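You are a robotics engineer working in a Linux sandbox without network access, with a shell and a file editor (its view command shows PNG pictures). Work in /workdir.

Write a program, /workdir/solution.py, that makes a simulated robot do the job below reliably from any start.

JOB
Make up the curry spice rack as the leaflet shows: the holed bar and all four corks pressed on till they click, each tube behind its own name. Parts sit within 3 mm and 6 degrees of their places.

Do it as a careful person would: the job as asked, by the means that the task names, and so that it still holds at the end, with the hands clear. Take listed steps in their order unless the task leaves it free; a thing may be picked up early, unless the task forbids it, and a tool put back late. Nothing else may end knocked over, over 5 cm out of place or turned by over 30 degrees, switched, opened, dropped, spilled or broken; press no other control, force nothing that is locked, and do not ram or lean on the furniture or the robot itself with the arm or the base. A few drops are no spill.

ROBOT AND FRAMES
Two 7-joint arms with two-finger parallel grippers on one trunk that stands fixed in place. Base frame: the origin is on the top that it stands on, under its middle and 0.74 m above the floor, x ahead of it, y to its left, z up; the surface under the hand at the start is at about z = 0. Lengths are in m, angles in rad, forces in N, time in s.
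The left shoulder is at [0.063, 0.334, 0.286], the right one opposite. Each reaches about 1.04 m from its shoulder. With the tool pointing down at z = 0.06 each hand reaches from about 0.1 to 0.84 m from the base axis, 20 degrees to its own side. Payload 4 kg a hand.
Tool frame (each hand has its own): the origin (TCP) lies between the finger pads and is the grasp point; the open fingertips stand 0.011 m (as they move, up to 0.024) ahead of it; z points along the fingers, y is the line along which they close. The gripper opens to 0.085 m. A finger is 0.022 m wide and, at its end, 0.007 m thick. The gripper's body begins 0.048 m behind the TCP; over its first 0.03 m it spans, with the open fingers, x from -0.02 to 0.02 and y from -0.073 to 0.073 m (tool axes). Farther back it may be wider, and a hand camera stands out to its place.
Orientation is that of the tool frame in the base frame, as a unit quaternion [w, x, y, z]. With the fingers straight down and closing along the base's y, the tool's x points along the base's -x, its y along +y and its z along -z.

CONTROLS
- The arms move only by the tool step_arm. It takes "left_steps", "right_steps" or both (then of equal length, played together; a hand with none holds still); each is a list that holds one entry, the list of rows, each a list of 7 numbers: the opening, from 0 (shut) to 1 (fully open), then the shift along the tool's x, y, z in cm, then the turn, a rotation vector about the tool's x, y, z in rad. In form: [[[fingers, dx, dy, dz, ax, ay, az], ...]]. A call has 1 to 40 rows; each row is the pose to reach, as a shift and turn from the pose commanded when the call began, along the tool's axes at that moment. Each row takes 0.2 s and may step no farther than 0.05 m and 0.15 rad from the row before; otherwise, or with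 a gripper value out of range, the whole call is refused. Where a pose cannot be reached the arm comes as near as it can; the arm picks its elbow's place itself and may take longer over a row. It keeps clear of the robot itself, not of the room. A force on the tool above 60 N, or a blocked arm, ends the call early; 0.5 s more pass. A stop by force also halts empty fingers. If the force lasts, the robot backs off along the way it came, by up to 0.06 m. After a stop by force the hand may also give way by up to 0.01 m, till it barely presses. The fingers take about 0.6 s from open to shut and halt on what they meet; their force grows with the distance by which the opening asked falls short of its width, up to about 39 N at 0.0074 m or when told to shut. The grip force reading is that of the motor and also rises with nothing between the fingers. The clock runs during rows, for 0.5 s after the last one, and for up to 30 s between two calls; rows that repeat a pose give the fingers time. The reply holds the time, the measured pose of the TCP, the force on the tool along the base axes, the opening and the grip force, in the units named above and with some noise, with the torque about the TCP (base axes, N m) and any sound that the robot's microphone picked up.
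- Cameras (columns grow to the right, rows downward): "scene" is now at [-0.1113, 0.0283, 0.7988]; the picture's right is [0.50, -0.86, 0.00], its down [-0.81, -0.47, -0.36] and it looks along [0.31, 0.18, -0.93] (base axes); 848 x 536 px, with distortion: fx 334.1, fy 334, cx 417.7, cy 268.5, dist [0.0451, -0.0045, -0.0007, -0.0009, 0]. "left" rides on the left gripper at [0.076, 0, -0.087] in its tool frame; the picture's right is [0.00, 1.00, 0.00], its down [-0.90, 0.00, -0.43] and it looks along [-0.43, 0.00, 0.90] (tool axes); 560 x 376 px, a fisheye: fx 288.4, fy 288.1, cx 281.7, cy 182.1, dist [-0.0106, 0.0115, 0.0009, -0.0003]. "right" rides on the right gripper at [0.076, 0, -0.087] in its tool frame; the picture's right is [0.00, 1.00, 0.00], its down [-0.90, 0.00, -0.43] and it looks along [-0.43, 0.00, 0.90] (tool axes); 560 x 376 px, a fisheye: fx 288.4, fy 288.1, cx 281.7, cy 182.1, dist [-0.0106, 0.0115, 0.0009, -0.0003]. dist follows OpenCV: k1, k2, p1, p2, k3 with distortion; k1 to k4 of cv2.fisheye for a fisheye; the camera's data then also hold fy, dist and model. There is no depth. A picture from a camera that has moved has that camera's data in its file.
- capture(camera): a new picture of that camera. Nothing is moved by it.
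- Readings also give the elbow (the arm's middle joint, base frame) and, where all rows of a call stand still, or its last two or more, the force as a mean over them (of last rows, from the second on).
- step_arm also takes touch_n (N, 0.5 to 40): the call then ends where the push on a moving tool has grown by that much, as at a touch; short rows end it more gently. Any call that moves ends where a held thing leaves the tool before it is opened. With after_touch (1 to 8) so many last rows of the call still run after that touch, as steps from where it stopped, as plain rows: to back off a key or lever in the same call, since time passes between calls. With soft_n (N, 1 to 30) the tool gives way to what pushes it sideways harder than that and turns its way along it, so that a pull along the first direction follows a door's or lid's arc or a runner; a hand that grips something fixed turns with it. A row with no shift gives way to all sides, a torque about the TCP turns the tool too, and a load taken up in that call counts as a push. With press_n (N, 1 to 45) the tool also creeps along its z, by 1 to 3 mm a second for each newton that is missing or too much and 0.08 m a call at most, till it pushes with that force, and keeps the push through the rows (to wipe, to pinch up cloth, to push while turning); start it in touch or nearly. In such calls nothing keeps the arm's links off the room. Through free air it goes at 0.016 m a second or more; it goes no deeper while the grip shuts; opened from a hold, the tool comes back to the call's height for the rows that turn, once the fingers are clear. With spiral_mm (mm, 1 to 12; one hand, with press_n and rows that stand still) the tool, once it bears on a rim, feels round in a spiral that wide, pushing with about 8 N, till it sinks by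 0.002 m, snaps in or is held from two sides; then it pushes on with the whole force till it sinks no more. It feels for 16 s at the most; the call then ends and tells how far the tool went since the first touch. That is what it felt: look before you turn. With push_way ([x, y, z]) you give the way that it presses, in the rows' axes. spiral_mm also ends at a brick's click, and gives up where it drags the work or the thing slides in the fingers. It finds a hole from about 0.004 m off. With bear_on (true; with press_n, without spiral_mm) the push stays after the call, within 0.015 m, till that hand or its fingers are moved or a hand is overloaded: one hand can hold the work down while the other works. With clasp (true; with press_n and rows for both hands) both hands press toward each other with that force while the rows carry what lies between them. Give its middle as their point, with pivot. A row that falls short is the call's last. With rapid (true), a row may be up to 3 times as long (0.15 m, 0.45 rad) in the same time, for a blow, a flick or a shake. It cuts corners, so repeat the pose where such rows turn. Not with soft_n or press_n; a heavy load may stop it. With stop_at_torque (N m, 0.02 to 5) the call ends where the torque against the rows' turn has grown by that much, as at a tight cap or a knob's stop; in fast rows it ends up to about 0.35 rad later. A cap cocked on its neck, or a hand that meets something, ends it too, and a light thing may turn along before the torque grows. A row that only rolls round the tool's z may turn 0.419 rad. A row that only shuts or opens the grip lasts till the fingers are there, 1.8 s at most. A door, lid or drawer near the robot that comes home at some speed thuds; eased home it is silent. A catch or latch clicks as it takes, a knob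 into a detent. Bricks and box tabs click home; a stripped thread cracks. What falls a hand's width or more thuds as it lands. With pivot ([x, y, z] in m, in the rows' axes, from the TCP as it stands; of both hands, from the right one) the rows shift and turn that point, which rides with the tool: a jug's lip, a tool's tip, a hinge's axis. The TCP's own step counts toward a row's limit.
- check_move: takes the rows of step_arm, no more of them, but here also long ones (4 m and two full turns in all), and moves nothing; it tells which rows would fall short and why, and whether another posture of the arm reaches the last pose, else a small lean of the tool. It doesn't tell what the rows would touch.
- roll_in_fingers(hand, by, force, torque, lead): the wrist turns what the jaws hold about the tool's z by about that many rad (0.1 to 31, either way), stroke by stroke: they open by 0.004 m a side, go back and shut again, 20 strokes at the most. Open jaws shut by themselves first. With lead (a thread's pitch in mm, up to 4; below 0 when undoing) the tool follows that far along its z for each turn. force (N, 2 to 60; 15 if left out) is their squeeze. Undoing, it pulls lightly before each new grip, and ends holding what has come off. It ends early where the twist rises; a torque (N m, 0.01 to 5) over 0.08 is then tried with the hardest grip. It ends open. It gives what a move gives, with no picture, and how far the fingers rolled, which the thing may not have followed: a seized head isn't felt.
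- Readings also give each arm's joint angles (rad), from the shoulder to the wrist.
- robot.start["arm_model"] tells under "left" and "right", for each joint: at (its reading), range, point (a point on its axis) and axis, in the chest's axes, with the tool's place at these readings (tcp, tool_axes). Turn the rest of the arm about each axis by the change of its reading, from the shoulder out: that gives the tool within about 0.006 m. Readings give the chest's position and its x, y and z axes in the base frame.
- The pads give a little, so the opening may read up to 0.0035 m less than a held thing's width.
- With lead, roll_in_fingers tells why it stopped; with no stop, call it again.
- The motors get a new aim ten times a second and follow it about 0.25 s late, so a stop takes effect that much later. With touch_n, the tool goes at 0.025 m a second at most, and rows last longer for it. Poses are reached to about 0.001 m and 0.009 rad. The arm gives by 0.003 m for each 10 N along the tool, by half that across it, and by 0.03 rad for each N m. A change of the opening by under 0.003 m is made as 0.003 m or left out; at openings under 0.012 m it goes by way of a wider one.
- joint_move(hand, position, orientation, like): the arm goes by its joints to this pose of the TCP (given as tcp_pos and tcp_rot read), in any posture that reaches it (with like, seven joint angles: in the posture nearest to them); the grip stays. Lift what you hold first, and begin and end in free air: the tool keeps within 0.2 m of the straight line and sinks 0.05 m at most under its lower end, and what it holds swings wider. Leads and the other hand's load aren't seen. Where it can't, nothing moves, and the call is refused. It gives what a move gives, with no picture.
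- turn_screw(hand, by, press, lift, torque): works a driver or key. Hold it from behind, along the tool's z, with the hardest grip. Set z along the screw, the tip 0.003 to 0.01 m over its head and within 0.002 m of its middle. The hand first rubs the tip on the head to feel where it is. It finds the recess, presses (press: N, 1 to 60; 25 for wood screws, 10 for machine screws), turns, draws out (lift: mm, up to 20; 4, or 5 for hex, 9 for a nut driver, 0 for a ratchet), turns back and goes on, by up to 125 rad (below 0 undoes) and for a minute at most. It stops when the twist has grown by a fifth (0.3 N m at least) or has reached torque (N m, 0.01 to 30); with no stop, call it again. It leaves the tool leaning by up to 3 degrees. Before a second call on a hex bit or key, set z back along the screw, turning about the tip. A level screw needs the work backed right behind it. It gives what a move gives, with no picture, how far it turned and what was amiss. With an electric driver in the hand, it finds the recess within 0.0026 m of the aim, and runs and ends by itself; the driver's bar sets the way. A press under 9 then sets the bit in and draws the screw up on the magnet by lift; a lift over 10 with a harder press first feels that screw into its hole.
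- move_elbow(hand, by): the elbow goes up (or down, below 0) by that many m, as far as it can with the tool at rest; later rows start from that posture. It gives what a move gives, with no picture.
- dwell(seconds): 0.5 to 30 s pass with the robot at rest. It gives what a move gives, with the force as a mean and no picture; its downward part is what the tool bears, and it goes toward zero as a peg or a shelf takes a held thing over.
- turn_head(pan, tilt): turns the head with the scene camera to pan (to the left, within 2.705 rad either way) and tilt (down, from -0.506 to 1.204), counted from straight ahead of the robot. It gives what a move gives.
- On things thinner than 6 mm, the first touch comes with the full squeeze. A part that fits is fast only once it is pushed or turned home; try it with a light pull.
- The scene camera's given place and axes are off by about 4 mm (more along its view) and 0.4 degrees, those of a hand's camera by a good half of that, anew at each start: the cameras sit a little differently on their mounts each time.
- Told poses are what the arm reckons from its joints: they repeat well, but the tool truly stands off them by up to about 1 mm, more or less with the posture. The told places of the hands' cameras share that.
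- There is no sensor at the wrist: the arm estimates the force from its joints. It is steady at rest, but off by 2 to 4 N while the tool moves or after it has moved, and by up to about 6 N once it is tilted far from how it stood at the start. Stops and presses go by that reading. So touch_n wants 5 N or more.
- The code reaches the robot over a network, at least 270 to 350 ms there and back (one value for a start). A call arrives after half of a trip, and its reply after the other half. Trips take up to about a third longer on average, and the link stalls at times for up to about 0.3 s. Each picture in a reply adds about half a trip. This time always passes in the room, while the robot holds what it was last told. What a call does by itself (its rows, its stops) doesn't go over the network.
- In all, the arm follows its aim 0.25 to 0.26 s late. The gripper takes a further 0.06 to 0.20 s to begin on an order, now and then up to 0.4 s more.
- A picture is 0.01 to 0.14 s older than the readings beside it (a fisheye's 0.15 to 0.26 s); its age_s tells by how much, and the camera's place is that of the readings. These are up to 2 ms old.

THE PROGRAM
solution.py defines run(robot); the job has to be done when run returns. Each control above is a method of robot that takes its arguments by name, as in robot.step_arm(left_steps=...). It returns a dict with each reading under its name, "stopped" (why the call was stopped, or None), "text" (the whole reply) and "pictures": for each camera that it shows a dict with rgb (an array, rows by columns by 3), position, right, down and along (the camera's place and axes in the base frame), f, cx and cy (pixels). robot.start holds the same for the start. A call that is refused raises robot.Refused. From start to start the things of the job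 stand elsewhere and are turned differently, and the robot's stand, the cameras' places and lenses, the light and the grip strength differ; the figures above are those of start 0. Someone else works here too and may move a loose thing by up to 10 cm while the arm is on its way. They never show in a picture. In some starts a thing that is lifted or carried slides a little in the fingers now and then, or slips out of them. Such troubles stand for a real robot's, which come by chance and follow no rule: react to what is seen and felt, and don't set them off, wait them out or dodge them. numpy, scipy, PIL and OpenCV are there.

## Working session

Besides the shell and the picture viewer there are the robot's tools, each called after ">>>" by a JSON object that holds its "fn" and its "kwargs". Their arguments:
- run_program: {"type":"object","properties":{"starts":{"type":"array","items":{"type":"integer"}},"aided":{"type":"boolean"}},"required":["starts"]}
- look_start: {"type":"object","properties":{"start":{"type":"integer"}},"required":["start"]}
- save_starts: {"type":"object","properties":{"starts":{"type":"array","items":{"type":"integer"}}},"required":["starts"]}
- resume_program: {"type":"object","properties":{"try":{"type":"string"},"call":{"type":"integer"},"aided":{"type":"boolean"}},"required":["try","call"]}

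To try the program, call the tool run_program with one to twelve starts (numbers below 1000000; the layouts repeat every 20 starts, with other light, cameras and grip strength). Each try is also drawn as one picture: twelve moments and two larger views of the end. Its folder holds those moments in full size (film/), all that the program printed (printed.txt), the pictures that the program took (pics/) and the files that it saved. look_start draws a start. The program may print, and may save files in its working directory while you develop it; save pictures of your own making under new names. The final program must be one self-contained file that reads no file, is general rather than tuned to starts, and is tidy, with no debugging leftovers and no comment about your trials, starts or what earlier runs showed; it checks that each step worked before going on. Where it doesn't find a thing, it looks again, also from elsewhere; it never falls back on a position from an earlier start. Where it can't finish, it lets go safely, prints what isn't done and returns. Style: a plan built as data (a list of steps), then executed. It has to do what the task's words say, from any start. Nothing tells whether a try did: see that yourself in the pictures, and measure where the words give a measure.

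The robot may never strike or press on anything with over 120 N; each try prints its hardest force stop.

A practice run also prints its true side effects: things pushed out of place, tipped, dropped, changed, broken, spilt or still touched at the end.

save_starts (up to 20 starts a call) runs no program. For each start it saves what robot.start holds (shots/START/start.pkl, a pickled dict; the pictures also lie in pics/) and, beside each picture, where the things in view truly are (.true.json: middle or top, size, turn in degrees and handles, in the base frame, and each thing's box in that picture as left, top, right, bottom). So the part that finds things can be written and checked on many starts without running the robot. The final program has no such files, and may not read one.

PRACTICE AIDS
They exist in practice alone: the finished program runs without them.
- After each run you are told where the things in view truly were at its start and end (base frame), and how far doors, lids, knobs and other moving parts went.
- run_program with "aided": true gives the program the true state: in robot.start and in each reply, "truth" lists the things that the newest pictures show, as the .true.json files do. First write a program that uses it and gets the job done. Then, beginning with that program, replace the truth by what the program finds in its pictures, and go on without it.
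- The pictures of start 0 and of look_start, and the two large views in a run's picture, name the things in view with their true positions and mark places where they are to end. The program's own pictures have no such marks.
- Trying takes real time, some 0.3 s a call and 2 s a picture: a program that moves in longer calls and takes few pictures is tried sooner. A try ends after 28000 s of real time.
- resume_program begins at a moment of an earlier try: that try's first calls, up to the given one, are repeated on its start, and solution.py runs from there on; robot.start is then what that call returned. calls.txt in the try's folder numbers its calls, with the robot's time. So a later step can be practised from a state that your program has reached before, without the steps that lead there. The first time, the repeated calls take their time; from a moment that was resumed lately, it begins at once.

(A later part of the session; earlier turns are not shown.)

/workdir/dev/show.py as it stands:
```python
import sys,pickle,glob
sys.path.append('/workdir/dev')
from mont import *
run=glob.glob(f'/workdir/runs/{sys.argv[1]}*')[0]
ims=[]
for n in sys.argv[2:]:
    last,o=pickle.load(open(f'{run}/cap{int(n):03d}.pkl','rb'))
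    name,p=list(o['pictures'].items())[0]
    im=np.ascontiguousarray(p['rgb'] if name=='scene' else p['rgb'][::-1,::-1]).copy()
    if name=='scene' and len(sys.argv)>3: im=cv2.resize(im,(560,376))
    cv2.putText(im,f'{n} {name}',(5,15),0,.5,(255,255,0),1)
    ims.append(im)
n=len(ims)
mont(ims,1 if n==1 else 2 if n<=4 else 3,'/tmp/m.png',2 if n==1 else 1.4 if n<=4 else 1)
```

```bash
cd /workdir && tail -n +30 runs/007_start2/printed.txt | cut -c1-190 | head -110
```

```text
[27 82s] calib rack q=0.83 at [0.3078 0.1149 0.    ] d=[0. 0. 0.] r=[0. 0. 0.] ERR [ 0.8 -0.1  0. ] yaw 0.3 tilt 0/0.0
[27 82s] STEP fit bar
[31 93s] grasp left 0.23 [0.14 0.31 0.02 0.45 0.  ] [-0.72  0.33  0.09 -0.45  0.  ] True
[33 99s] refine bar q=0.97 at [0.3699 0.3693 0.    ] d=[-1.5 -4.9  0. ] r=[ 0.   0.  -0.3] ERR [-0.1  0.3  0. ] yaw -0.1 tilt 0/0.0
[35 101s] refine bar q=0.97 at [0.3696 0.3695 0.    ] d=[-0.4  0.2  0. ] r=[0.  0.  0.3] ERR [-0.4  0.5  0. ] yaw 0.2 tilt 0/0.0
[41 115s] held bar q=0.90 at [0.2538 0.1137 0.16  ] d=[ 0.4 -1.  -0.2] r=[-0.   0.3 -0.1] ERR [ 0.8 -0.3  0. ] yaw 0.2 tilt 1/0.5
[41 115s] refine rack q=0.94 at [0.3074 0.1146 0.    ] d=[-0.4 -0.3  0. ] r=[ 0.   0.  -0.2] ERR [ 0.4 -0.4  0. ] yaw 0.0 tilt 0/0.0
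[43 118s] held bar q=0.91 at [0.2519 0.1144 0.0864] d=[ 0.2  0.2 -0.4] r=[ 0.  -0.1 -0.1] ERR [ 0.9 -0.6  0.4] yaw 0.2 tilt 0/0.1
[43 118s] refine rack q=0.96 at [0.3076 0.1143 0.    ] d=[ 0.2 -0.3  0. ] r=[0. 0. 0.] ERR [ 0.6 -0.7  0. ] yaw 0.0 tilt 0/0.0
[43 118s] off [-0.2 -0.7 -0.6] [-0.     0.001  0.003]
[45 122s] HEARD snap
[45 122s] short 0.5 [-1.7 -2.1 -2.1]
[47 125s] STEP press bar
[51 132s] press 15 [-4.1 -0.8 14.5] [ 0.1 -0.3  0.2] 0
[52 134s] press 20 [-5.  -0.1 19.7] [ 0.1 -0.3  0.1] 0
[53 135s] press 25 [-5.9  0.8 24.9] [ 0.1 -0.3  0.1] 0
[54 137s] press 30 [-6.7  1.5 30.1] [ 0.1 -0.3  0.1] 0
[55 139s] press 35 [-7.5  2.4 35.3] [ 0.1 -0.4  0.1] 0
[56 140s] press 40 [-8.4  3.1 40.5] [ 0.1 -0.4  0.1] 0
[57 142s] press 45 [-9.2  4.  45.7] [ 0.1 -0.4  0.1] 0
[58 144s] STEP fit tube turmeric
[61 151s] grasp right 0.68 [0.35 0.34 0.12 0.99 0.  ] [ 1.11  0.56  0.12 -0.34  0.  ] True
[63 157s] refine block q=0.69 at [ 0.368  -0.1868  0.    ] d=[0.9 5.5 0. ] r=[0.  0.  0.4] ERR [1.  0.2 0. ] yaw -0.1 tilt 0/0.0
[65 159s] refine block q=0.66 at [ 0.3679 -0.1864  0.    ] d=[-0.1  0.5  0. ] r=[0.  0.  0.1] ERR [0.9 0.6 0. ] yaw 0.0 tilt 0/0.0
[71 172s] held turmeric q=0.68 at [0.3077 0.1717 0.1604] d=[ 0.5  0.5 -0.1] r=[ 0.2  0.1 -0. ] ERR [ 0.6  0.7 -0.1] yaw 0.1 tilt 0/0.1
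[71 172s] refine rack q=0.97 at [0.3092 0.1148 0.    ] d=[1.5 0.6 0. ] r=[0.  0.  0.5] ERR [ 1.2 -0.2  0. ] yaw 0.5 tilt 0/0.0
[73 174s] held turmeric q=0.69 at [0.309  0.1724 0.0893] d=[ 1.  -0.8 -0.4] r=[-0.   0.1  0. ] ERR [ 0.9  1.4 -0.2] yaw 0.6 tilt 0/0.1
[73 174s] refine rack q=0.93 at [0.3087 0.1153 0.    ] d=[-0.5  0.5  0. ] r=[ 0.  0. -0.] ERR [0.7 0.3 0. ] yaw 0.5 tilt 0/0.0
[73 174s] off [-0.   0.9  0.3] [0.002 0.    0.002]
[75 183s] short 0.8 [0.  0.3 1.8]
[77 186s] STEP fit tube chilli
[80 195s] grasp left 0.46 [-1.04  0.52  0.12  0.45  0.  ] [-0.67  0.32  0.12 -0.49  0.  ] True
[82 205s] refine block q=0.79 at [ 0.3678 -0.1871  0.    ] d=[-0.1 -0.7  0. ] r=[ 0.   0.  -0.2] ERR [ 0.8 -0.1  0. ] yaw -0.2 tilt 0/0.0
[84 207s] refine block q=0.79 at [ 0.3675 -0.1868  0.    ] d=[-0.4  0.2  0. ] r=[0.  0.  0.1] ERR [0.5 0.2 0. ] yaw -0.1 tilt 0/0.0
[90 218s] held chilli q=0.77 at [0.3096 0.134  0.1596] d=[-0.6 -0.9 -0.1] r=[ 0.2  0.3 -0. ] ERR [ 0.9 -1.1  0.1] yaw 0.3 tilt 0/0.2
[90 218s] refine rack q=0.97 at [0.3081 0.1145 0.    ] d=[-0.5 -0.8  0. ] r=[ 0.   0.  -0.3] ERR [ 0.1 -0.5  0. ] yaw 0.2 tilt 0/0.0
[92 221s] held chilli q=0.78 at [0.3087 0.134  0.089 ] d=[ 0.3  0.1 -0.3] r=[ 0. -0. -0.] ERR [ 0.5 -1.1  0.5] yaw 0.3 tilt 0/0.2
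[92 221s] refine rack q=0.98 at [0.308  0.1143 0.    ] d=[-0.1 -0.3  0. ] r=[0. 0. 0.] ERR [-0.  -0.7  0. ] yaw 0.2 tilt 0/0.0
[92 221s] off [-0.7  0.7 -0. ] [0.003 0.002 0.002]
[94 229s] short 0.7 [-1.5 -2.   0.3]
[96 232s] STEP fit tube cumin
[99 238s] grasp right 0.48 [0.22 0.36 0.12 1.53 0.  ] [1.04 0.49 0.12 0.13 0.  ] True
[101 247s] refine block q=0.71 at [ 0.3674 -0.1866  0.    ] d=[-0.   0.3  0. ] r=[0. 0. 0.] ERR [0.4 0.4 0. ] yaw -0.1 tilt 0/0.0
[103 249s] refine block q=0.71 at [ 0.3676 -0.187   0.    ] d=[ 0.2 -0.5  0. ] r=[0.  0.  0.1] ERR [ 0.6 -0.   0. ] yaw -0.0 tilt 0/0.0
[109 261s] held cumin q=0.60 at [0.3072 0.0957 0.1593] d=[0.1 0.3 0.2] r=[ 0.1  0.3 -0. ] ERR [ 0.9  0.1 -0.2] yaw 0.6 tilt 0/0.7
[109 261s] refine rack q=0.87 at [0.3086 0.1149 0.    ] d=[0.6 0.6 0. ] r=[0.  0.  0.2] ERR [ 0.6 -0.1  0. ] yaw 0.4 tilt 0/0.0
[111 263s] held cumin q=0.57 at [0.3083 0.0937 0.0892] d=[-1.4 -0.6  0.1] r=[-0.1 -0.6  0. ] ERR [ 0.1 -0.6 -0.3] yaw 0.2 tilt 1/0.7
[111 263s] refine rack q=0.83 at [0.3084 0.1154 0.    ] d=[-0.3  0.5  0. ] r=[0. 0. 0.] ERR [0.4 0.4 0. ] yaw 0.4 tilt 0/0.0
[111 263s] off [ 2.7 -0.2  0.2] [ 0.003 -0.013 -0.004]
[113 265s] held cumin q=0.60 at [0.3083 0.0945 0.089 ] d=[-0.7 -0.3 -0. ] r=[-0.1 -0.3 -0. ] ERR [ 0.2 -1.9 -0.5] yaw 0.2 tilt 0/0.6
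[113 265s] refine rack q=0.83 at [0.3085 0.1151 0.    ] d=[ 0.1 -0.3  0. ] r=[0. 0. 0.] ERR [0.5 0.1 0. ] yaw 0.4 tilt 0/0.0
[113 265s] off [ 1.6 -0.3 -0. ] [ 0.001 -0.01  -0.004]
[115 274s] short -0.1 [0.5 0.1 1.6]
[117 277s] STEP fit tube cardamom
[120 285s] grasp right 0.41 [0.51 0.34 0.12 1.24 0.  ] [1.   0.46 0.12 0.18 0.  ] True
[122 293s] refine block q=0.81 at [ 0.3683 -0.187   0.    ] d=[0.7 0.  0. ] r=[ 0.  0. -0.] ERR [ 1.3 -0.   0. ] yaw -0.0 tilt 0/0.0
[124 295s] refine block q=0.80 at [ 0.3681 -0.1868  0.    ] d=[-0.2  0.3  0. ] r=[0. 0. 0.] ERR [1.1 0.2 0. ] yaw -0.0 tilt 0/0.0
[130 307s] held cardamom q=0.61 at [0.3095 0.0574 0.1593] d=[-1.4  0.5  0.3] r=[-0.  -0.7 -0. ] ERR [ 1.4 -1.8 -0.2] yaw 0.6 tilt 0/0.8
[130 307s] refine rack q=0.89 at [0.3084 0.1159 0.    ] d=[-0.   0.8  0. ] r=[0. 0. 0.] ERR [0.4 0.9 0. ] yaw 0.4 tilt 0/0.0
[132 309s] held cardamom q=0.66 at [0.308  0.0619 0.0884] d=[ 3.5 -0.7 -0.6] r=[0.  0.9 0. ] ERR [ 0.2  1.3 -0.1] yaw 0.5 tilt 1/0.7
[132 309s] refine rack q=0.79 at [0.3085 0.1161 0.    ] d=[0.  0.2 0. ] r=[0.  0.  0.1] ERR [0.5 1.1 0. ] yaw 0.5 tilt 0/0.0
[132 309s] off [-2.8 -1.  -0.6] [-0.005  0.011 -0.   ]
[134 311s] held cardamom q=0.69 at [0.308  0.0587 0.0895] d=[ 0.9  0.3 -0.1] r=[ 0.1  0.1 -0. ] ERR [0.3 2.1 1. ] yaw 0.4 tilt 1/0.5
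[134 311s] refine rack q=0.79 at [0.3085 0.1162 0.    ] d=[0.  0.1 0. ] r=[ 0.  0. -0.] ERR [0.5 1.2 0. ] yaw 0.5 tilt 0/0.0
[134 311s] off [ 0.5 -0.9  0.5] [-0.005 -0.006 -0.001]
[136 319s] short 1.0 [1.3 0.2 1.1]
[138 322s] STEP fit cork turmeric
[141 330s] grasp left 0.12 [-0.37  0.4   0.04 -0.54  0.  ] [-0.56  0.29  0.15 -0.6   0.  ] True
[143 339s] refine cork q=0.98 at [0.428  0.1861 0.    ] d=[-1.8 -1.7  0. ] r=[0. 0. 0.] ERR [-0.   0.1  0. ] yaw 40.0 tilt 0/0.0
[145 342s] refine cork q=0.90 at [0.4281 0.1862 0.    ] d=[0.2 0.1 0. ] r=[0. 0. 0.] ERR [0.1 0.2 0. ] yaw 40.0 tilt 0/0.0
[151 352s] held cork q=0.83 at [0.3093 0.1736 0.1603] d=[ 0.3 -0.8  0.1] r=[-0.  -0.3 -0. ] ERR [ 0.3 -0.5  0.3] yaw -34.5 tilt 0/0.2
[151 352s] refine rack q=0.82 at [0.3087 0.1155 0.    ] d=[ 0.2 -0.7  0. ] r=[ 0.   0.  -0.2] ERR [0.7 0.5 0. ] yaw 0.3 tilt 0/0.0
[153 354s] held cork q=0.90 at [0.3077 0.1725 0.1345] d=[-0.3  0.4 -0. ] r=[-0.  -0.3 -0. ] ERR [0.7 0.5 0.5] yaw -34.8 tilt 0/0.2
[153 354s] refine rack q=0.82 at [0.3083 0.1155 0.    ] d=[-0.4  0.   0. ] r=[ 0.   0.  -0.1] ERR [0.3 0.5 0. ] yaw 0.2 tilt 0/0.0
[153 354s] off [-0.   0.4  0.5] [ 0.004 -0.002 -0.001]
[155 358s] short 1.2 [-0.5 -2.6  0.9]
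[157 361s] STEP press cork turmeric
[161 368s] press 15 [ 0.6 -0.1 15. ] [ 1.4 -0.6  0.9] 0
[162 369s] HEARD snap
[162 369s] press 20 [-0.9  0.  19.6] [ 0.8 -0.4 -0.4] 1
[163 371s] STEP fit cork chilli
[166 377s] grasp right 0.16 [1.28 0.41 0.04 0.15 0.  ] [1.08 0.53 0.15 0.09 0.  ] True
[168 388s] refine cork q=0.98 at [0.1813 0.0671 0.    ] d=[3.7 0.7 0. ] r=[0. 0. 0.] ERR [1.3 1.1 0. ] yaw -61.0 tilt 0/0.0
[170 391s] refine cork q=0.83 at [0.1805 0.066  0.    ] d=[-0.8 -1.1  0. ] r=[0. 0. 0.] ERR [0.5 0.  0. ] yaw -61.0 tilt 0/0.0
[176 401s] held cork q=0.86 at [0.3082 0.135  0.1603] d=[ 0.3  0.4 -0.1] r=[-0.  -0.1 -0. ] ERR [0.1 0.  0.3] yaw 45.3 tilt 0/0.2
[176 401s] refine rack q=0.84 at [0.3087 0.1157 0.    ] d=[0.4 0.1 0. ] r=[0.  0.  0.3] ERR [0.7 0.7 0. ] yaw 0.5 tilt 0/0.0
[178 403s] held cork q=0.92 at [0.3078 0.1348 0.1345] d=[-0.1 -0.2  0. ] r=[-0.  0. -0.] ERR [ 0.8 -0.2  0.5] yaw 45.3 tilt 0/0.1
[178 403s] refine rack q=0.79 at [0.3089 0.1157 0.    ] d=[ 0.1 -0.   0. ] r=[ 0.  0. -0.] ERR [0.9 0.7 0. ] yaw 0.4 tilt 0/0.0
[178 403s] off [-0.1 -0.9  0.5] [-0.     0.001 -0.002]
[180 408s] short 1.6 [1.9 0.8 2.1]
[182 411s] STEP press cork chilli
[186 418s] press 15 [-0.1 -2.1 14.5] [1.1 0.8 0.7] 0
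[187 419s] HEARD snap
[187 419s] press 20 [-0.6 -3.2 19.2] [ 0.9  0.7 -0.2] 1
[188 421s] STEP fit cork cumin
[191 429s] grasp right 0.36 [1.31 0.58 0.04 0.39 0.  ] [1.04 0.49 0.15 0.14 0.  ] True
[194 442s] refine cork q=0.94 at [0.215  0.2297 0.    ] d=[ 3.5 -1.4  0. ] r=[0. 0. 0.] ERR [2.  0.7 0. ] yaw -11.0 tilt 0/0.0
[196 445s] refine cork q=0.78 at [0.2142 0.2296 0.    ] d=[-0.8 -0.1  0. ] r=[0. 0. 0.] ERR [1.2 0.6 0. ] yaw -11.0 tilt 0/0.0
[202 456s] held cork q=0.94 at [0.3102 0.0971 0.1601] d=[-0.4  0.2 -0. ] r=[ 0.   0.1 -0. ] ERR [0.3 0.1 0.1] yaw -71.4 tilt 0/0.3
[202 456s] refine rack q=0.83 at [0.3088 0.1152 0.    ] d=[-0.  -0.5  0. ] r=[ 0.  0. -0.] ERR [0.8 0.2 0. ] yaw 0.4 tilt 0/0.0
[204 458s] held cork q=0.98 at [0.3083 0.0962 0.1337] d=[-0.3 -0.  -0.1] r=[-0.   0.1  0. ] ERR [ 0.3 -0.8 -0.3] yaw -71.4 tilt 0/0.3
[204 458s] refine rack q=0.80 at [0.3087 0.1155 0.    ] d=[-0.2  0.3  0. ] r=[0. 0. 0.] ERR [0.7 0.5 0. ] yaw 0.4 tilt 0/0.0
[204 458s] off [ 0.3 -0.6 -0.3] [-0.006 -0.     0.004]
[206 462s] short 1.4 [1.6 1.4 2.6]
[208 465s] STEP press cork cumin
[212 472s] HEARD snap
[212 472s] press 15 [-0.6 -3.2 13.8] [ 1.   0.3 -0.2] 1
[213 474s] STEP fit cork cardamom
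[216 482s] grasp left 0.35 [-0.21  0.29  0.04 -0.7   0.  ] [-0.83  0.37  0.15 -0.33  0.  ] True
[218 489s] refine cork q=0.94 at [0.3439 0.2649 0.    ] d=[-1.  -3.4  0. ] r=[0. 0. 0.] ERR [ 0.9 -0.1  0. ] yaw -76.0 tilt 0/0.0
```

View /workdir/runs/007_start2/film.png

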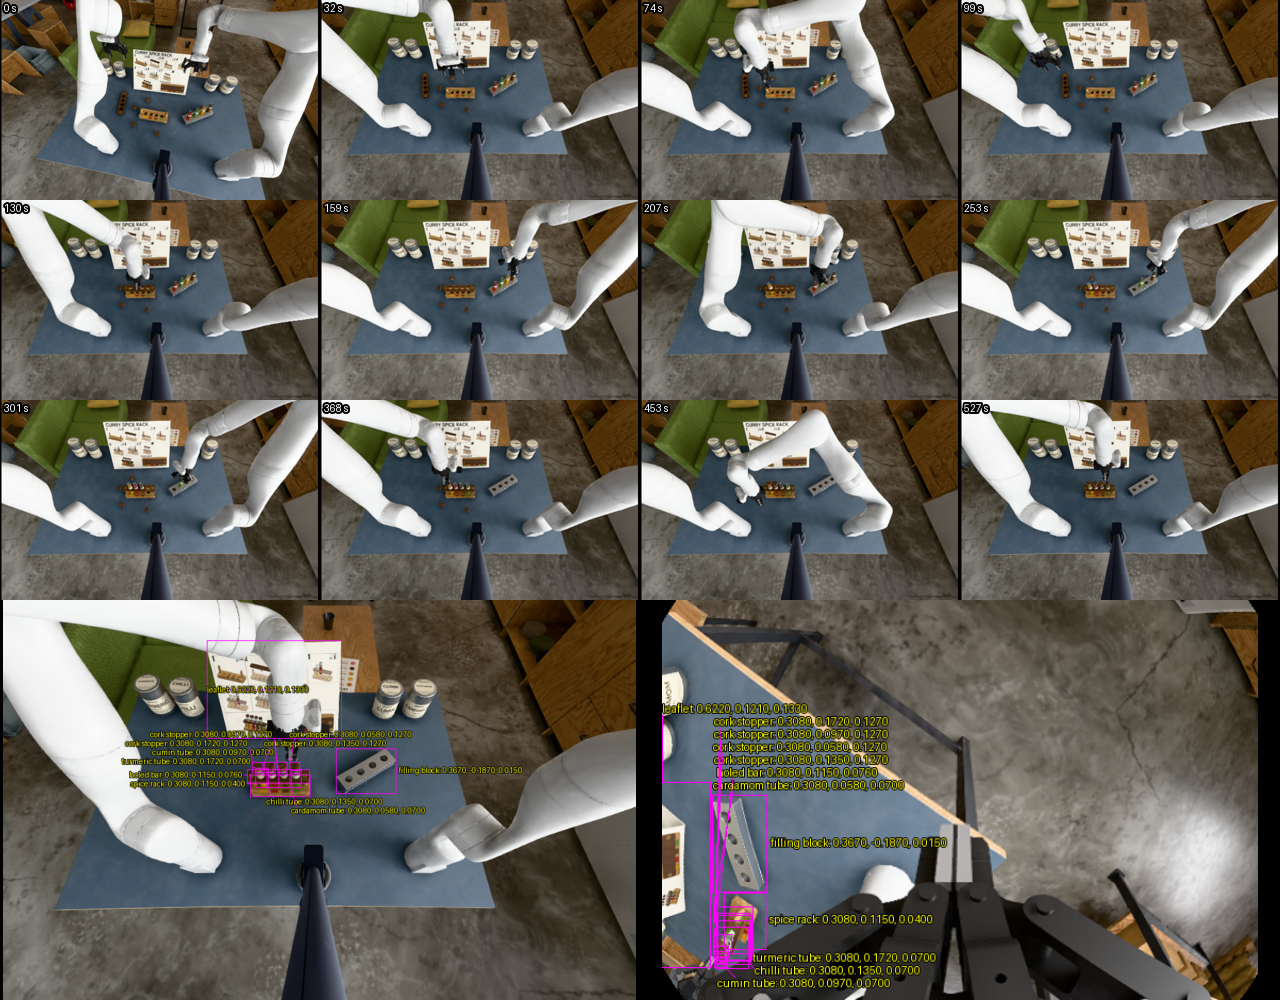

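```bash
cd /workdir && python3 dev/show.py 007 65 73 111 132
```

```text
(no output)
```

View /tmp/m.png

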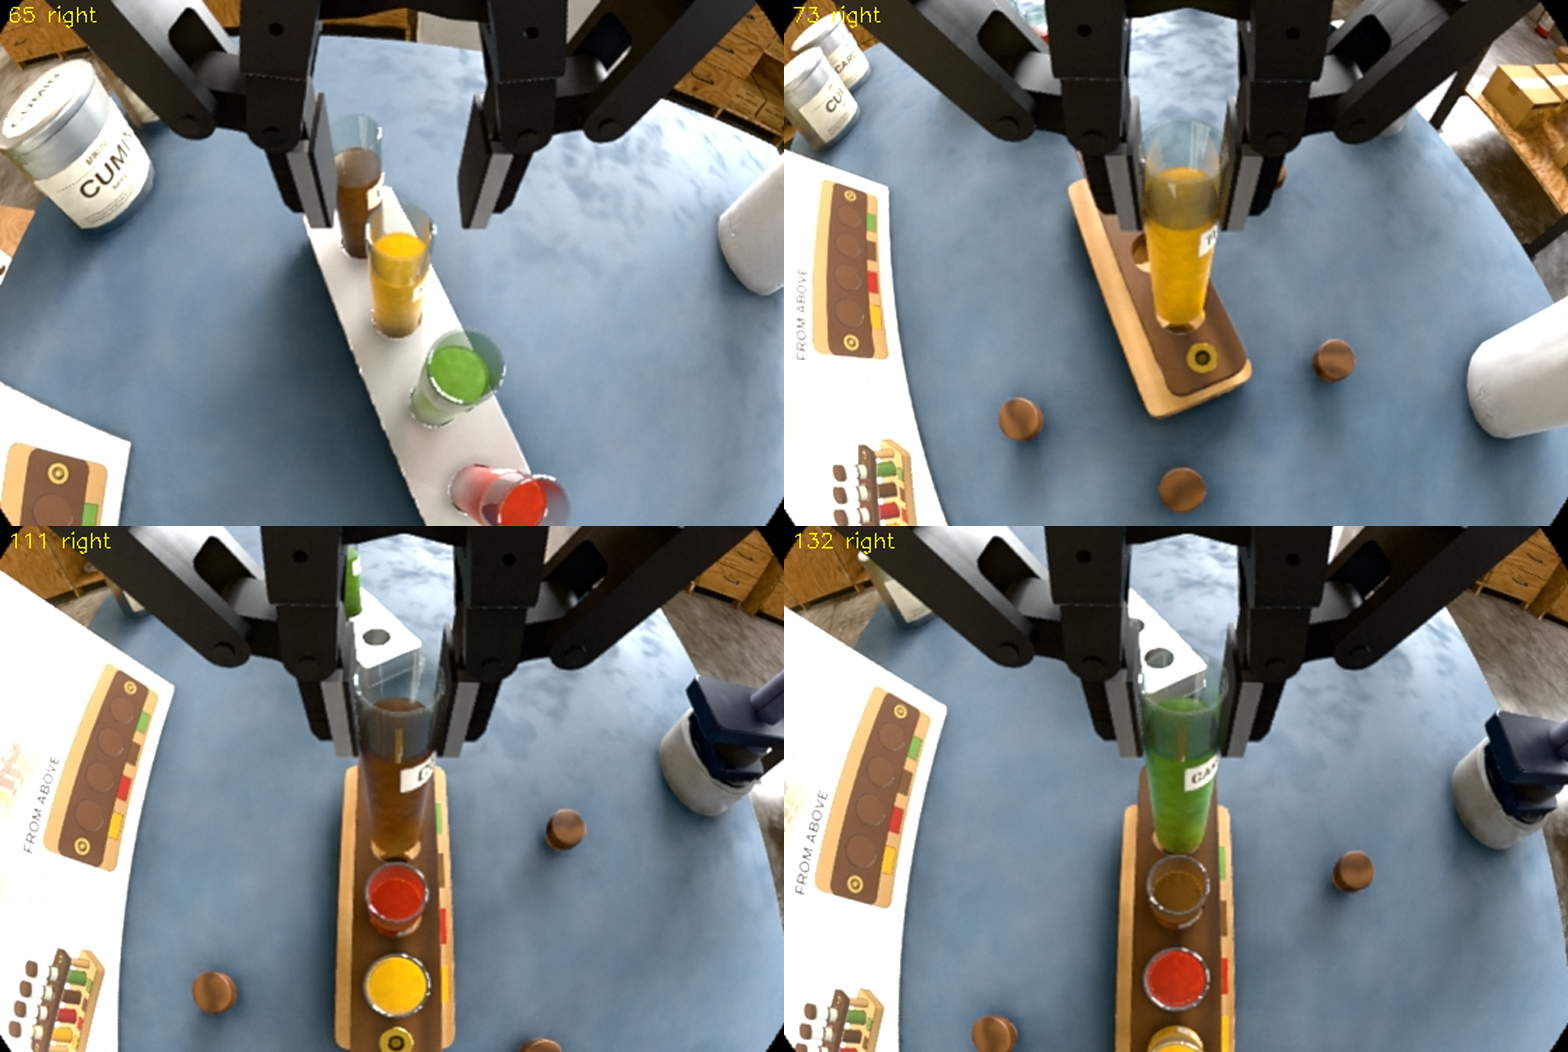

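>>> {"fn": "run_program", "kwargs": {"starts": [0,1,3,4,5,6,7,8,9], "aided": true}}

```text
start 0: the program ran to its end; ended at 316 s after 136 calls; force stops 0; side effects: spice cumin is still touched; picture: runs/008_start0/film.png
truly, at the start (base frame, m): spice rack middle [0.104, 0.158, 0.04], turned -80.0 degrees; turmeric tube middle [0.156, -0.136, 0.063], turned -116.0 degrees; chilli tube middle [0.203, -0.043, 0.063], turned -116.0 degrees; cumin tube middle [0.133, -0.183, 0.063], turned -116.0 degrees; cardamom tube middle [0.18, -0.09, 0.063], turned -116.0 degrees; holed bar middle [0.241, 0.369, 0.006], turned 168.0 degrees; cork stopper middle [0.197, 0.167, 0.013], turned -166.0 degrees; cork stopper middle [0.288, 0.159, 0.013], turned -63.0 degrees; cork stopper middle [0.204, 0.074, 0.013], turned -134.0 degrees; cork stopper middle [0.286, 0.235, 0.013], turned -91.0 degrees; chilli storage tin middle [0.504, 0.53, 0.06], turned -94.0 degrees; leaflet middle [0.475, 0.104, 0.133], turned -87.0 degrees; turmeric storage tin middle [0.513, 0.65, 0.06], turned -85.0 degrees; cumin storage tin middle [0.501, -0.23, 0.06], turned -96.0 degrees; filling block middle [0.168, -0.113, 0.015], turned -116.0 degrees
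truly, at the end (base frame, m): spice rack middle [0.104, 0.158, 0.04], turned -80.0 degrees; turmeric tube middle [0.094, 0.214, 0.07], turned -80.0 degrees; chilli tube middle [0.101, 0.176, 0.07], turned -80.0 degrees; cumin tube middle [0.106, 0.144, 0.148], turned -80.0 degrees; cardamom tube middle [0.18, -0.09, 0.063], turned -116.0 degrees; holed bar middle [0.104, 0.158, 0.076], turned 100.0 degrees; cork stopper middle [0.197, 0.167, 0.013], turned -166.0 degrees; cork stopper middle [0.288, 0.159, 0.013], turned -63.0 degrees; cork stopper middle [0.204, 0.074, 0.013], turned -134.0 degrees; cork stopper middle [0.286, 0.235, 0.013], turned -91.0 degrees; filling block middle [0.168, -0.113, 0.015], turned -116.0 degrees; leaflet middle [0.475, 0.104, 0.133], turned -87.0 degrees
  ] d=[-0.7 -1.2  0. ] r=[0.  0.  0.1] ERR [-0.2 -1.2  0. ] yaw 0.2 tilt 0/0.0
[99 250s] held chilli q=0.76 at [0.1001 0.1752 0.0893] d=[ 0.2 -0.1 -0.3] r=[-0. -0. -0.] ERR [-0.8 -0.8 -0.2] yaw 0.1 tilt 0/0.1
[99 250s] refine rack q=0.91 at [0.1036 0.1569 0.    ] d=[-0.1  0.1  0. ] r=[0. 0. 0.] ERR [-0.4 -1.1  0. ] yaw 0.2 tilt 0/0.0
[99 250s] off [ 0.3 -0.3  0.3] [-0.002  0.001 -0.001]
[101 258s] short 0.4 [ 0.8 -0.6 -0.2]
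[103 261s] STEP fit tube cumin
[107 272s] grasp right 4.61 [ 1.11  0.22  0.12 -0.4   0.17] [ 1.5   0.52  0.12 -0.15  0.17] True
[109 279s] refine block q=0.75 at [ 0.1665 -0.1138  0.    ] d=[-0.9 -0.   0. ] r=[0. 0. 0.] ERR [-1.5 -0.8  0. ] yaw -0.2 tilt 0/0.0
[111 281s] refine block q=0.79 at [ 0.166  -0.1135  0.    ] d=[-0.4  0.3  0. ] r=[0. 0. 0.] ERR [-2.  -0.5  0. ] yaw -0.2 tilt 0/0.0
[117 294s] held cumin q=0.50 at [0.1067 0.1372 0.1598] d=[-1.7  0.1  0.3] r=[ 0.  -0.3 -0. ] ERR [-0.5 -1.8 -0.7] yaw 0.4 tilt 1/0.2
[117 294s] refine rack q=0.82 at [0.1038 0.1565 0.    ] d=[ 0.2 -0.4  0. ] r=[0.  0.  0.1] ERR [-0.2 -1.5  0. ] yaw 0.2 tilt 0/0.0
[119 296s] held cumin q=0.52 at [0.1085 0.1352 0.0886] d=[-2.6  0.5  0.5] r=[ 0.1 -0.8 -0. ] ERR [-0.  -4.  -0.9] yaw 0.4 tilt 1/0.9
[119 296s] refine rack q=0.80 at [0.1034 0.157  0.    ] d=[-0.4  0.5  0. ] r=[ 0.   0.  -0.1] ERR [-0.6 -1.   0. ] yaw 0.2 tilt 0/0.0
[119 296s] off [ 3.3  1.1 -0.4] [ 0.006 -0.015  0.004]
[121 298s] held cumin q=0.51 at [0.107  0.1369 0.0884] d=[-1.9  0.2  0.4] r=[ 0.1 -0.8 -0. ] ERR [ 0.8 -5.4 -1.1] yaw 0.4 tilt 1/0.7
[121 298s] refine rack q=0.80 at [0.1036 0.1569 0.    ] d=[ 0.2 -0.1  0. ] r=[0. 0. 0.] ERR [-0.4 -1.1  0. ] yaw 0.2 tilt 0/0.0
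[121 298s] off [ 1.3 -0.2 -0.6] [ 0.001 -0.013  0.004]
[123 302s] short 69.1 [ 1.1 -0.1 -0.4]
[126 304s] held cumin q=0.65 at [0.1073 0.1369 0.0892] d=[-0.9 -0.4  0.5] r=[ 0.1 -0.8 -0. ] ERR [ 0.3 -5.7 -1.3] yaw -0.1 tilt 2/0.4
[126 304s] refine rack q=0.79 at [0.1037 0.157  0.    ] d=[0.1 0.1 0. ] r=[ 0.  0. -0.] ERR [-0.3 -1.   0. ] yaw 0.1 tilt 0/0.0
[126 304s] off [ 1.5 -0.   0.2] [-0.002 -0.007 -0.004]
[128 308s] short 68.8 [0.1 0.7 1.1]
[131 310s] held cumin q=0.64 at [0.1073 0.1365 0.089 ] d=[-1.8  0.1  0.4] r=[ 0.1 -0.7 -0. ] ERR [ 1.1 -7.  -1.5] yaw 0.4 tilt 3/0.5
[131 310s] refine rack q=0.80 at [0.1038 0.1568 0.    ] d=[ 0.1 -0.2  0. ] r=[0. 0. 0.] ERR [-0.2 -1.2  0. ] yaw 0.2 tilt 0/0.0
[131 310s] off [ 1.5 -0.2 -0. ] [ 0.001 -0.009  0.004]
[133 313s] short 68.6 [0.1 0.5 1.7]
[134 314s] SETBACK didn't go in

start 1: the program ran to its end; ended at 438 s after 235 calls; force stops 0; side effects: none; picture: runs/008_start1/film.png
truly, at the start (base frame, m): spice rack middle [0.252, 0.053, 0.04], turned 140.0 degrees; turmeric tube middle [0.359, -0.207, 0.063], turned -100.0 degrees; chilli tube middle [0.377, -0.104, 0.063], turned -100.0 degrees; cumin tube middle [0.35, -0.258, 0.063], turned -100.0 degrees; cardamom tube middle [0.368, -0.156, 0.063], turned -100.0 degrees; holed bar middle [0.406, 0.207, 0.006], turned 91.0 degrees; cork stopper middle [0.174, 0.258, 0.013], turned 113.0 degrees; cork stopper middle [0.287, 0.306, 0.013], turned -124.0 degrees; cork stopper middle [0.294, 0.181, 0.013], turned -157.0 degrees; cork stopper middle [0.314, 0.416, 0.013], turned -157.0 degrees; filling block middle [0.363, -0.181, 0.015], turned -100.0 degrees; leaflet middle [0.592, 0.051, 0.133], turned -84.0 degrees; cumin storage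 tin middle [0.651, -0.28, 0.06], turned -96.0 degrees; chilli storage tin middle [0.654, 0.48, 0.06], turned -94.0 degrees; cardamom storage tin middle [0.652, -0.4, 0.06], turned -96.0 degrees; turmeric storage tin middle [0.663, 0.6, 0.06], turned -85.0 degrees
truly, at the end (base frame, m): spice rack middle [0.252, 0.053, 0.04], turned 140.0 degrees; turmeric tube middle [0.295, 0.016, 0.07], turned 142.0 degrees; chilli tube middle [0.267, 0.04, 0.07], turned 139.0 degrees; cumin tube middle [0.238, 0.066, 0.07], turned 146.0 degrees; cardamom tube middle [0.208, 0.09, 0.07], turned 140.0 degrees; holed bar middle [0.252, 0.053, 0.076], turned 140.0 degrees; cork stopper middle [0.174, 0.258, 0.013], turned 113.0 degrees; cork stopper middle [0.287, 0.306, 0.013], turned -124.0 degrees; cork stopper middle [0.295, 0.016, 0.127], turned -169.0 degrees; cork stopper middle [0.267, 0.04, 0.127], turned 132.0 degrees
ody; short by 0.025 m and 1.204 rad; another posture of the arm reaches the last pose)
[227 420s] grasp right 1.03 [1.23 0.68 0.04 0.21 0.  ] [1.15 0.43 0.15 0.89 0.  ] False
[228 420s] CHECK right hand would fall short: row 16, 17 (row 16: the arm would meet the robot's body; short by 0.025 m and 1.204 rad; another posture of the arm reaches the last pose)
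[228 420s] grasp right 1.05 [ 1.23  0.68  0.04 -0.06  0.  ] [1.15 0.43 0.15 0.89 0.  ] False
[229 420s] CHECK right hand would fall short: row 11, 12, 13, 14, 15, 16 (row 11: joint 7 at its end (1 is at the shoulder); short by 0.029 m and 1.187 rad; another posture of the arm reaches the last pose)
[229 420s] grasp right 1.09 [1.23 0.68 0.04 1.25 0.  ] [1.15 0.43 0.15 0.89 0.  ] False
[230 420s] CHECK right hand would fall short: row 17, 18 (row 17: the arm would meet the robot's body; short by 0.016 m and 1.169 rad; another posture of the arm reaches the last pose)
[230 420s] grasp right 1.12 [ 1.23  0.68  0.04 -0.32  0.  ] [1.15 0.43 0.15 0.89 0.  ] False
[231 420s] CHECK right hand would fall short: row 10, 11, 12, 13, 14, 15, 16, 17 (row 10: joint 6, 7 at its end (1 is at the shoulder); short by 0.024 m and 0.977 rad; another posture of the arm reaches the last pose)
[231 420s] grasp right 1.15 [1.23 0.68 0.04 1.51 0.  ] [1.15 0.43 0.15 0.89 0.  ] False
[232 420s] CHECK right hand would fall short: row 19, 20 (row 19: the arm would meet the robot's body; short by 0.008 m and 1.187 rad; another posture of the arm reaches the last pose)
[232 420s] grasp right 1.18 [ 1.38  0.6   0.04 -1.52  0.  ] [1.15 0.43 0.15 0.89 0.  ] False
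[233 420s] CHECK right hand would fall short: row 17, 18 (row 17: the arm would meet the robot's body; short by 0.017 m and 1.187 rad; another posture of the arm reaches the last pose)
[233 420s] grasp right 1.19 [ 1.23  0.68  0.04 -0.58  0.  ] [1.15 0.43 0.15 0.89 0.  ] False
[234 420s] CHECK right hand would fall short: row 10, 11, 12, 13, 14, 15, 16, 17 (row 10: joint 6, 7 at its end (1 is at the shoulder); short by 0.019 m and 0.768 rad; another posture of the arm reaches the last pose)
[234 420s] grasp right 1.22 [1.23 0.68 0.04 1.78 0.  ] [1.15 0.43 0.15 0.89 0.  ] False
[235 420s] CHECK right hand would fall short: row 20, 21 (row 20: the arm would meet the robot's body; short by 0.006 m and 1.169 rad; another posture of the arm reaches the last pose)
[235 420s] grasp right 1.25 [ 1.38  0.6   0.04 -1.78  0.  ] [1.15 0.43 0.15 0.89 0.  ] False
[235 420s] SETBACK no grasp

start 3: the program ran to its end; ended at 528 s after 248 calls; force stops 0; side effects: none; picture: runs/008_start3/film.png
truly, at the start (base frame, m): spice rack middle [0.35, -0.024, 0.04], turned 114.0 degrees; turmeric tube middle [0.209, -0.238, 0.063], turned -80.0 degrees; chilli tube middle [0.191, -0.136, 0.063], turned -80.0 degrees; cumin tube middle [0.217, -0.29, 0.063], turned -80.0 degrees; cardamom tube middle [0.2, -0.187, 0.063], turned -80.0 degrees; holed bar middle [0.318, 0.281, 0.006], turned -80.0 degrees; cork stopper middle [0.42, 0.172, 0.013], turned 90.0 degrees; cork stopper middle [0.144, 0.245, 0.013], turned 125.0 degrees; cork stopper middle [0.18, 0.035, 0.013], turned -143.0 degrees; cork stopper middle [0.153, 0.11, 0.013], turned -93.0 degrees; leaflet middle [0.63, 0.035, 0.133], turned -90.0 degrees; cumin storage tin middle [0.651, -0.38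, 0.06], turned -96.0 degrees; cardamom storage tin middle [0.652, -0.5, 0.06], turned -96.0 degrees; chilli storage tin middle [0.654, 0.38, 0.06], turned -94.0 degrees; filling block middle [0.204, -0.213, 0.015], turned -80.0 degrees
truly, at the end (base frame, m): spice rack middle [0.35, -0.023, 0.04], turned 114.0 degrees; turmeric tube middle [0.373, -0.076, 0.07], turned 121.0 degrees; chilli tube middle [0.358, -0.041, 0.07], turned 113.0 degrees; cumin tube middle [0.342, -0.005, 0.07], turned 116.0 degrees; cardamom tube middle [0.327, 0.03, 0.07], turned 115.0 degrees; holed bar middle [0.35, -0.023, 0.076], turned -66.0 degrees; cork stopper middle [0.373, -0.076, 0.127], turned 69.0 degrees; cork stopper middle [0.327, 0.03, 0.127], turned -110.0 degrees; cork stopper middle [0.358, -0.041, 0.127], turned -119.0 degrees; cork stopper middle [0.342, -0.005, 0.127], turned -100.0 degrees; leaflet middle [0.63, 0.035, 0.133], turned -90.0 degrees; filling block middle [0.204, -0.213, 0.015], turned -80.0 degrees
yaw -87.0 tilt 0/0.0
[202 441s] refine cork q=0.85 at [0.1525 0.1097 0.    ] d=[-0.7  0.1  0. ] r=[0. 0. 0.] ERR [-0.5 -0.3  0. ] yaw -87.0 tilt 0/0.0
[208 452s] held cork q=0.64 at [ 0.3429 -0.0059  0.1602] d=[ 0.  -0.   0.2] r=[-0.  -0.1  0. ] ERR [-0.1  0.2  0.2] yaw 33.9 tilt 0/0.4
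[208 452s] refine rack q=0.77 at [ 0.3496 -0.0233  0.    ] d=[-0.9  0.   0. ] r=[0.  0.  0.2] ERR [-0.4 -0.3  0. ] yaw -0.3 tilt 0/0.0
[210 454s] held cork q=0.65 at [ 0.3425 -0.0051  0.1338] d=[-0.3 -0.2  0.3] r=[ 0. -0.  0.] ERR [-0.6 -0.2 -0.2] yaw 33.6 tilt 0/0.5
[210 454s] refine rack q=0.77 at [ 0.3494 -0.0235  0.    ] d=[-0.2 -0.2  0. ] r=[ 0.  0. -0.] ERR [-0.6 -0.5  0. ] yaw -0.3 tilt 0/0.0
[210 454s] off [-0.6  1.1 -0.2] [ 0.008  0.004 -0.002]
[212 459s] short 0.9 [-0.6  0.   1.4]
[214 462s] STEP press cork cumin
[218 468s] press 15 [-1.1 -2.1 15. ] [0.5 1.1 0.4] 0
[219 470s] press 20 [-1.6 -2.7 19.2] [0.9 1.6 0.3] 0
[220 471s] HEARD snap
[220 471s] press 25 [-2.2 -3.8 25.6] [ 0.7  1.6 -0.6] 1
[221 473s] STEP fit cork cardamom
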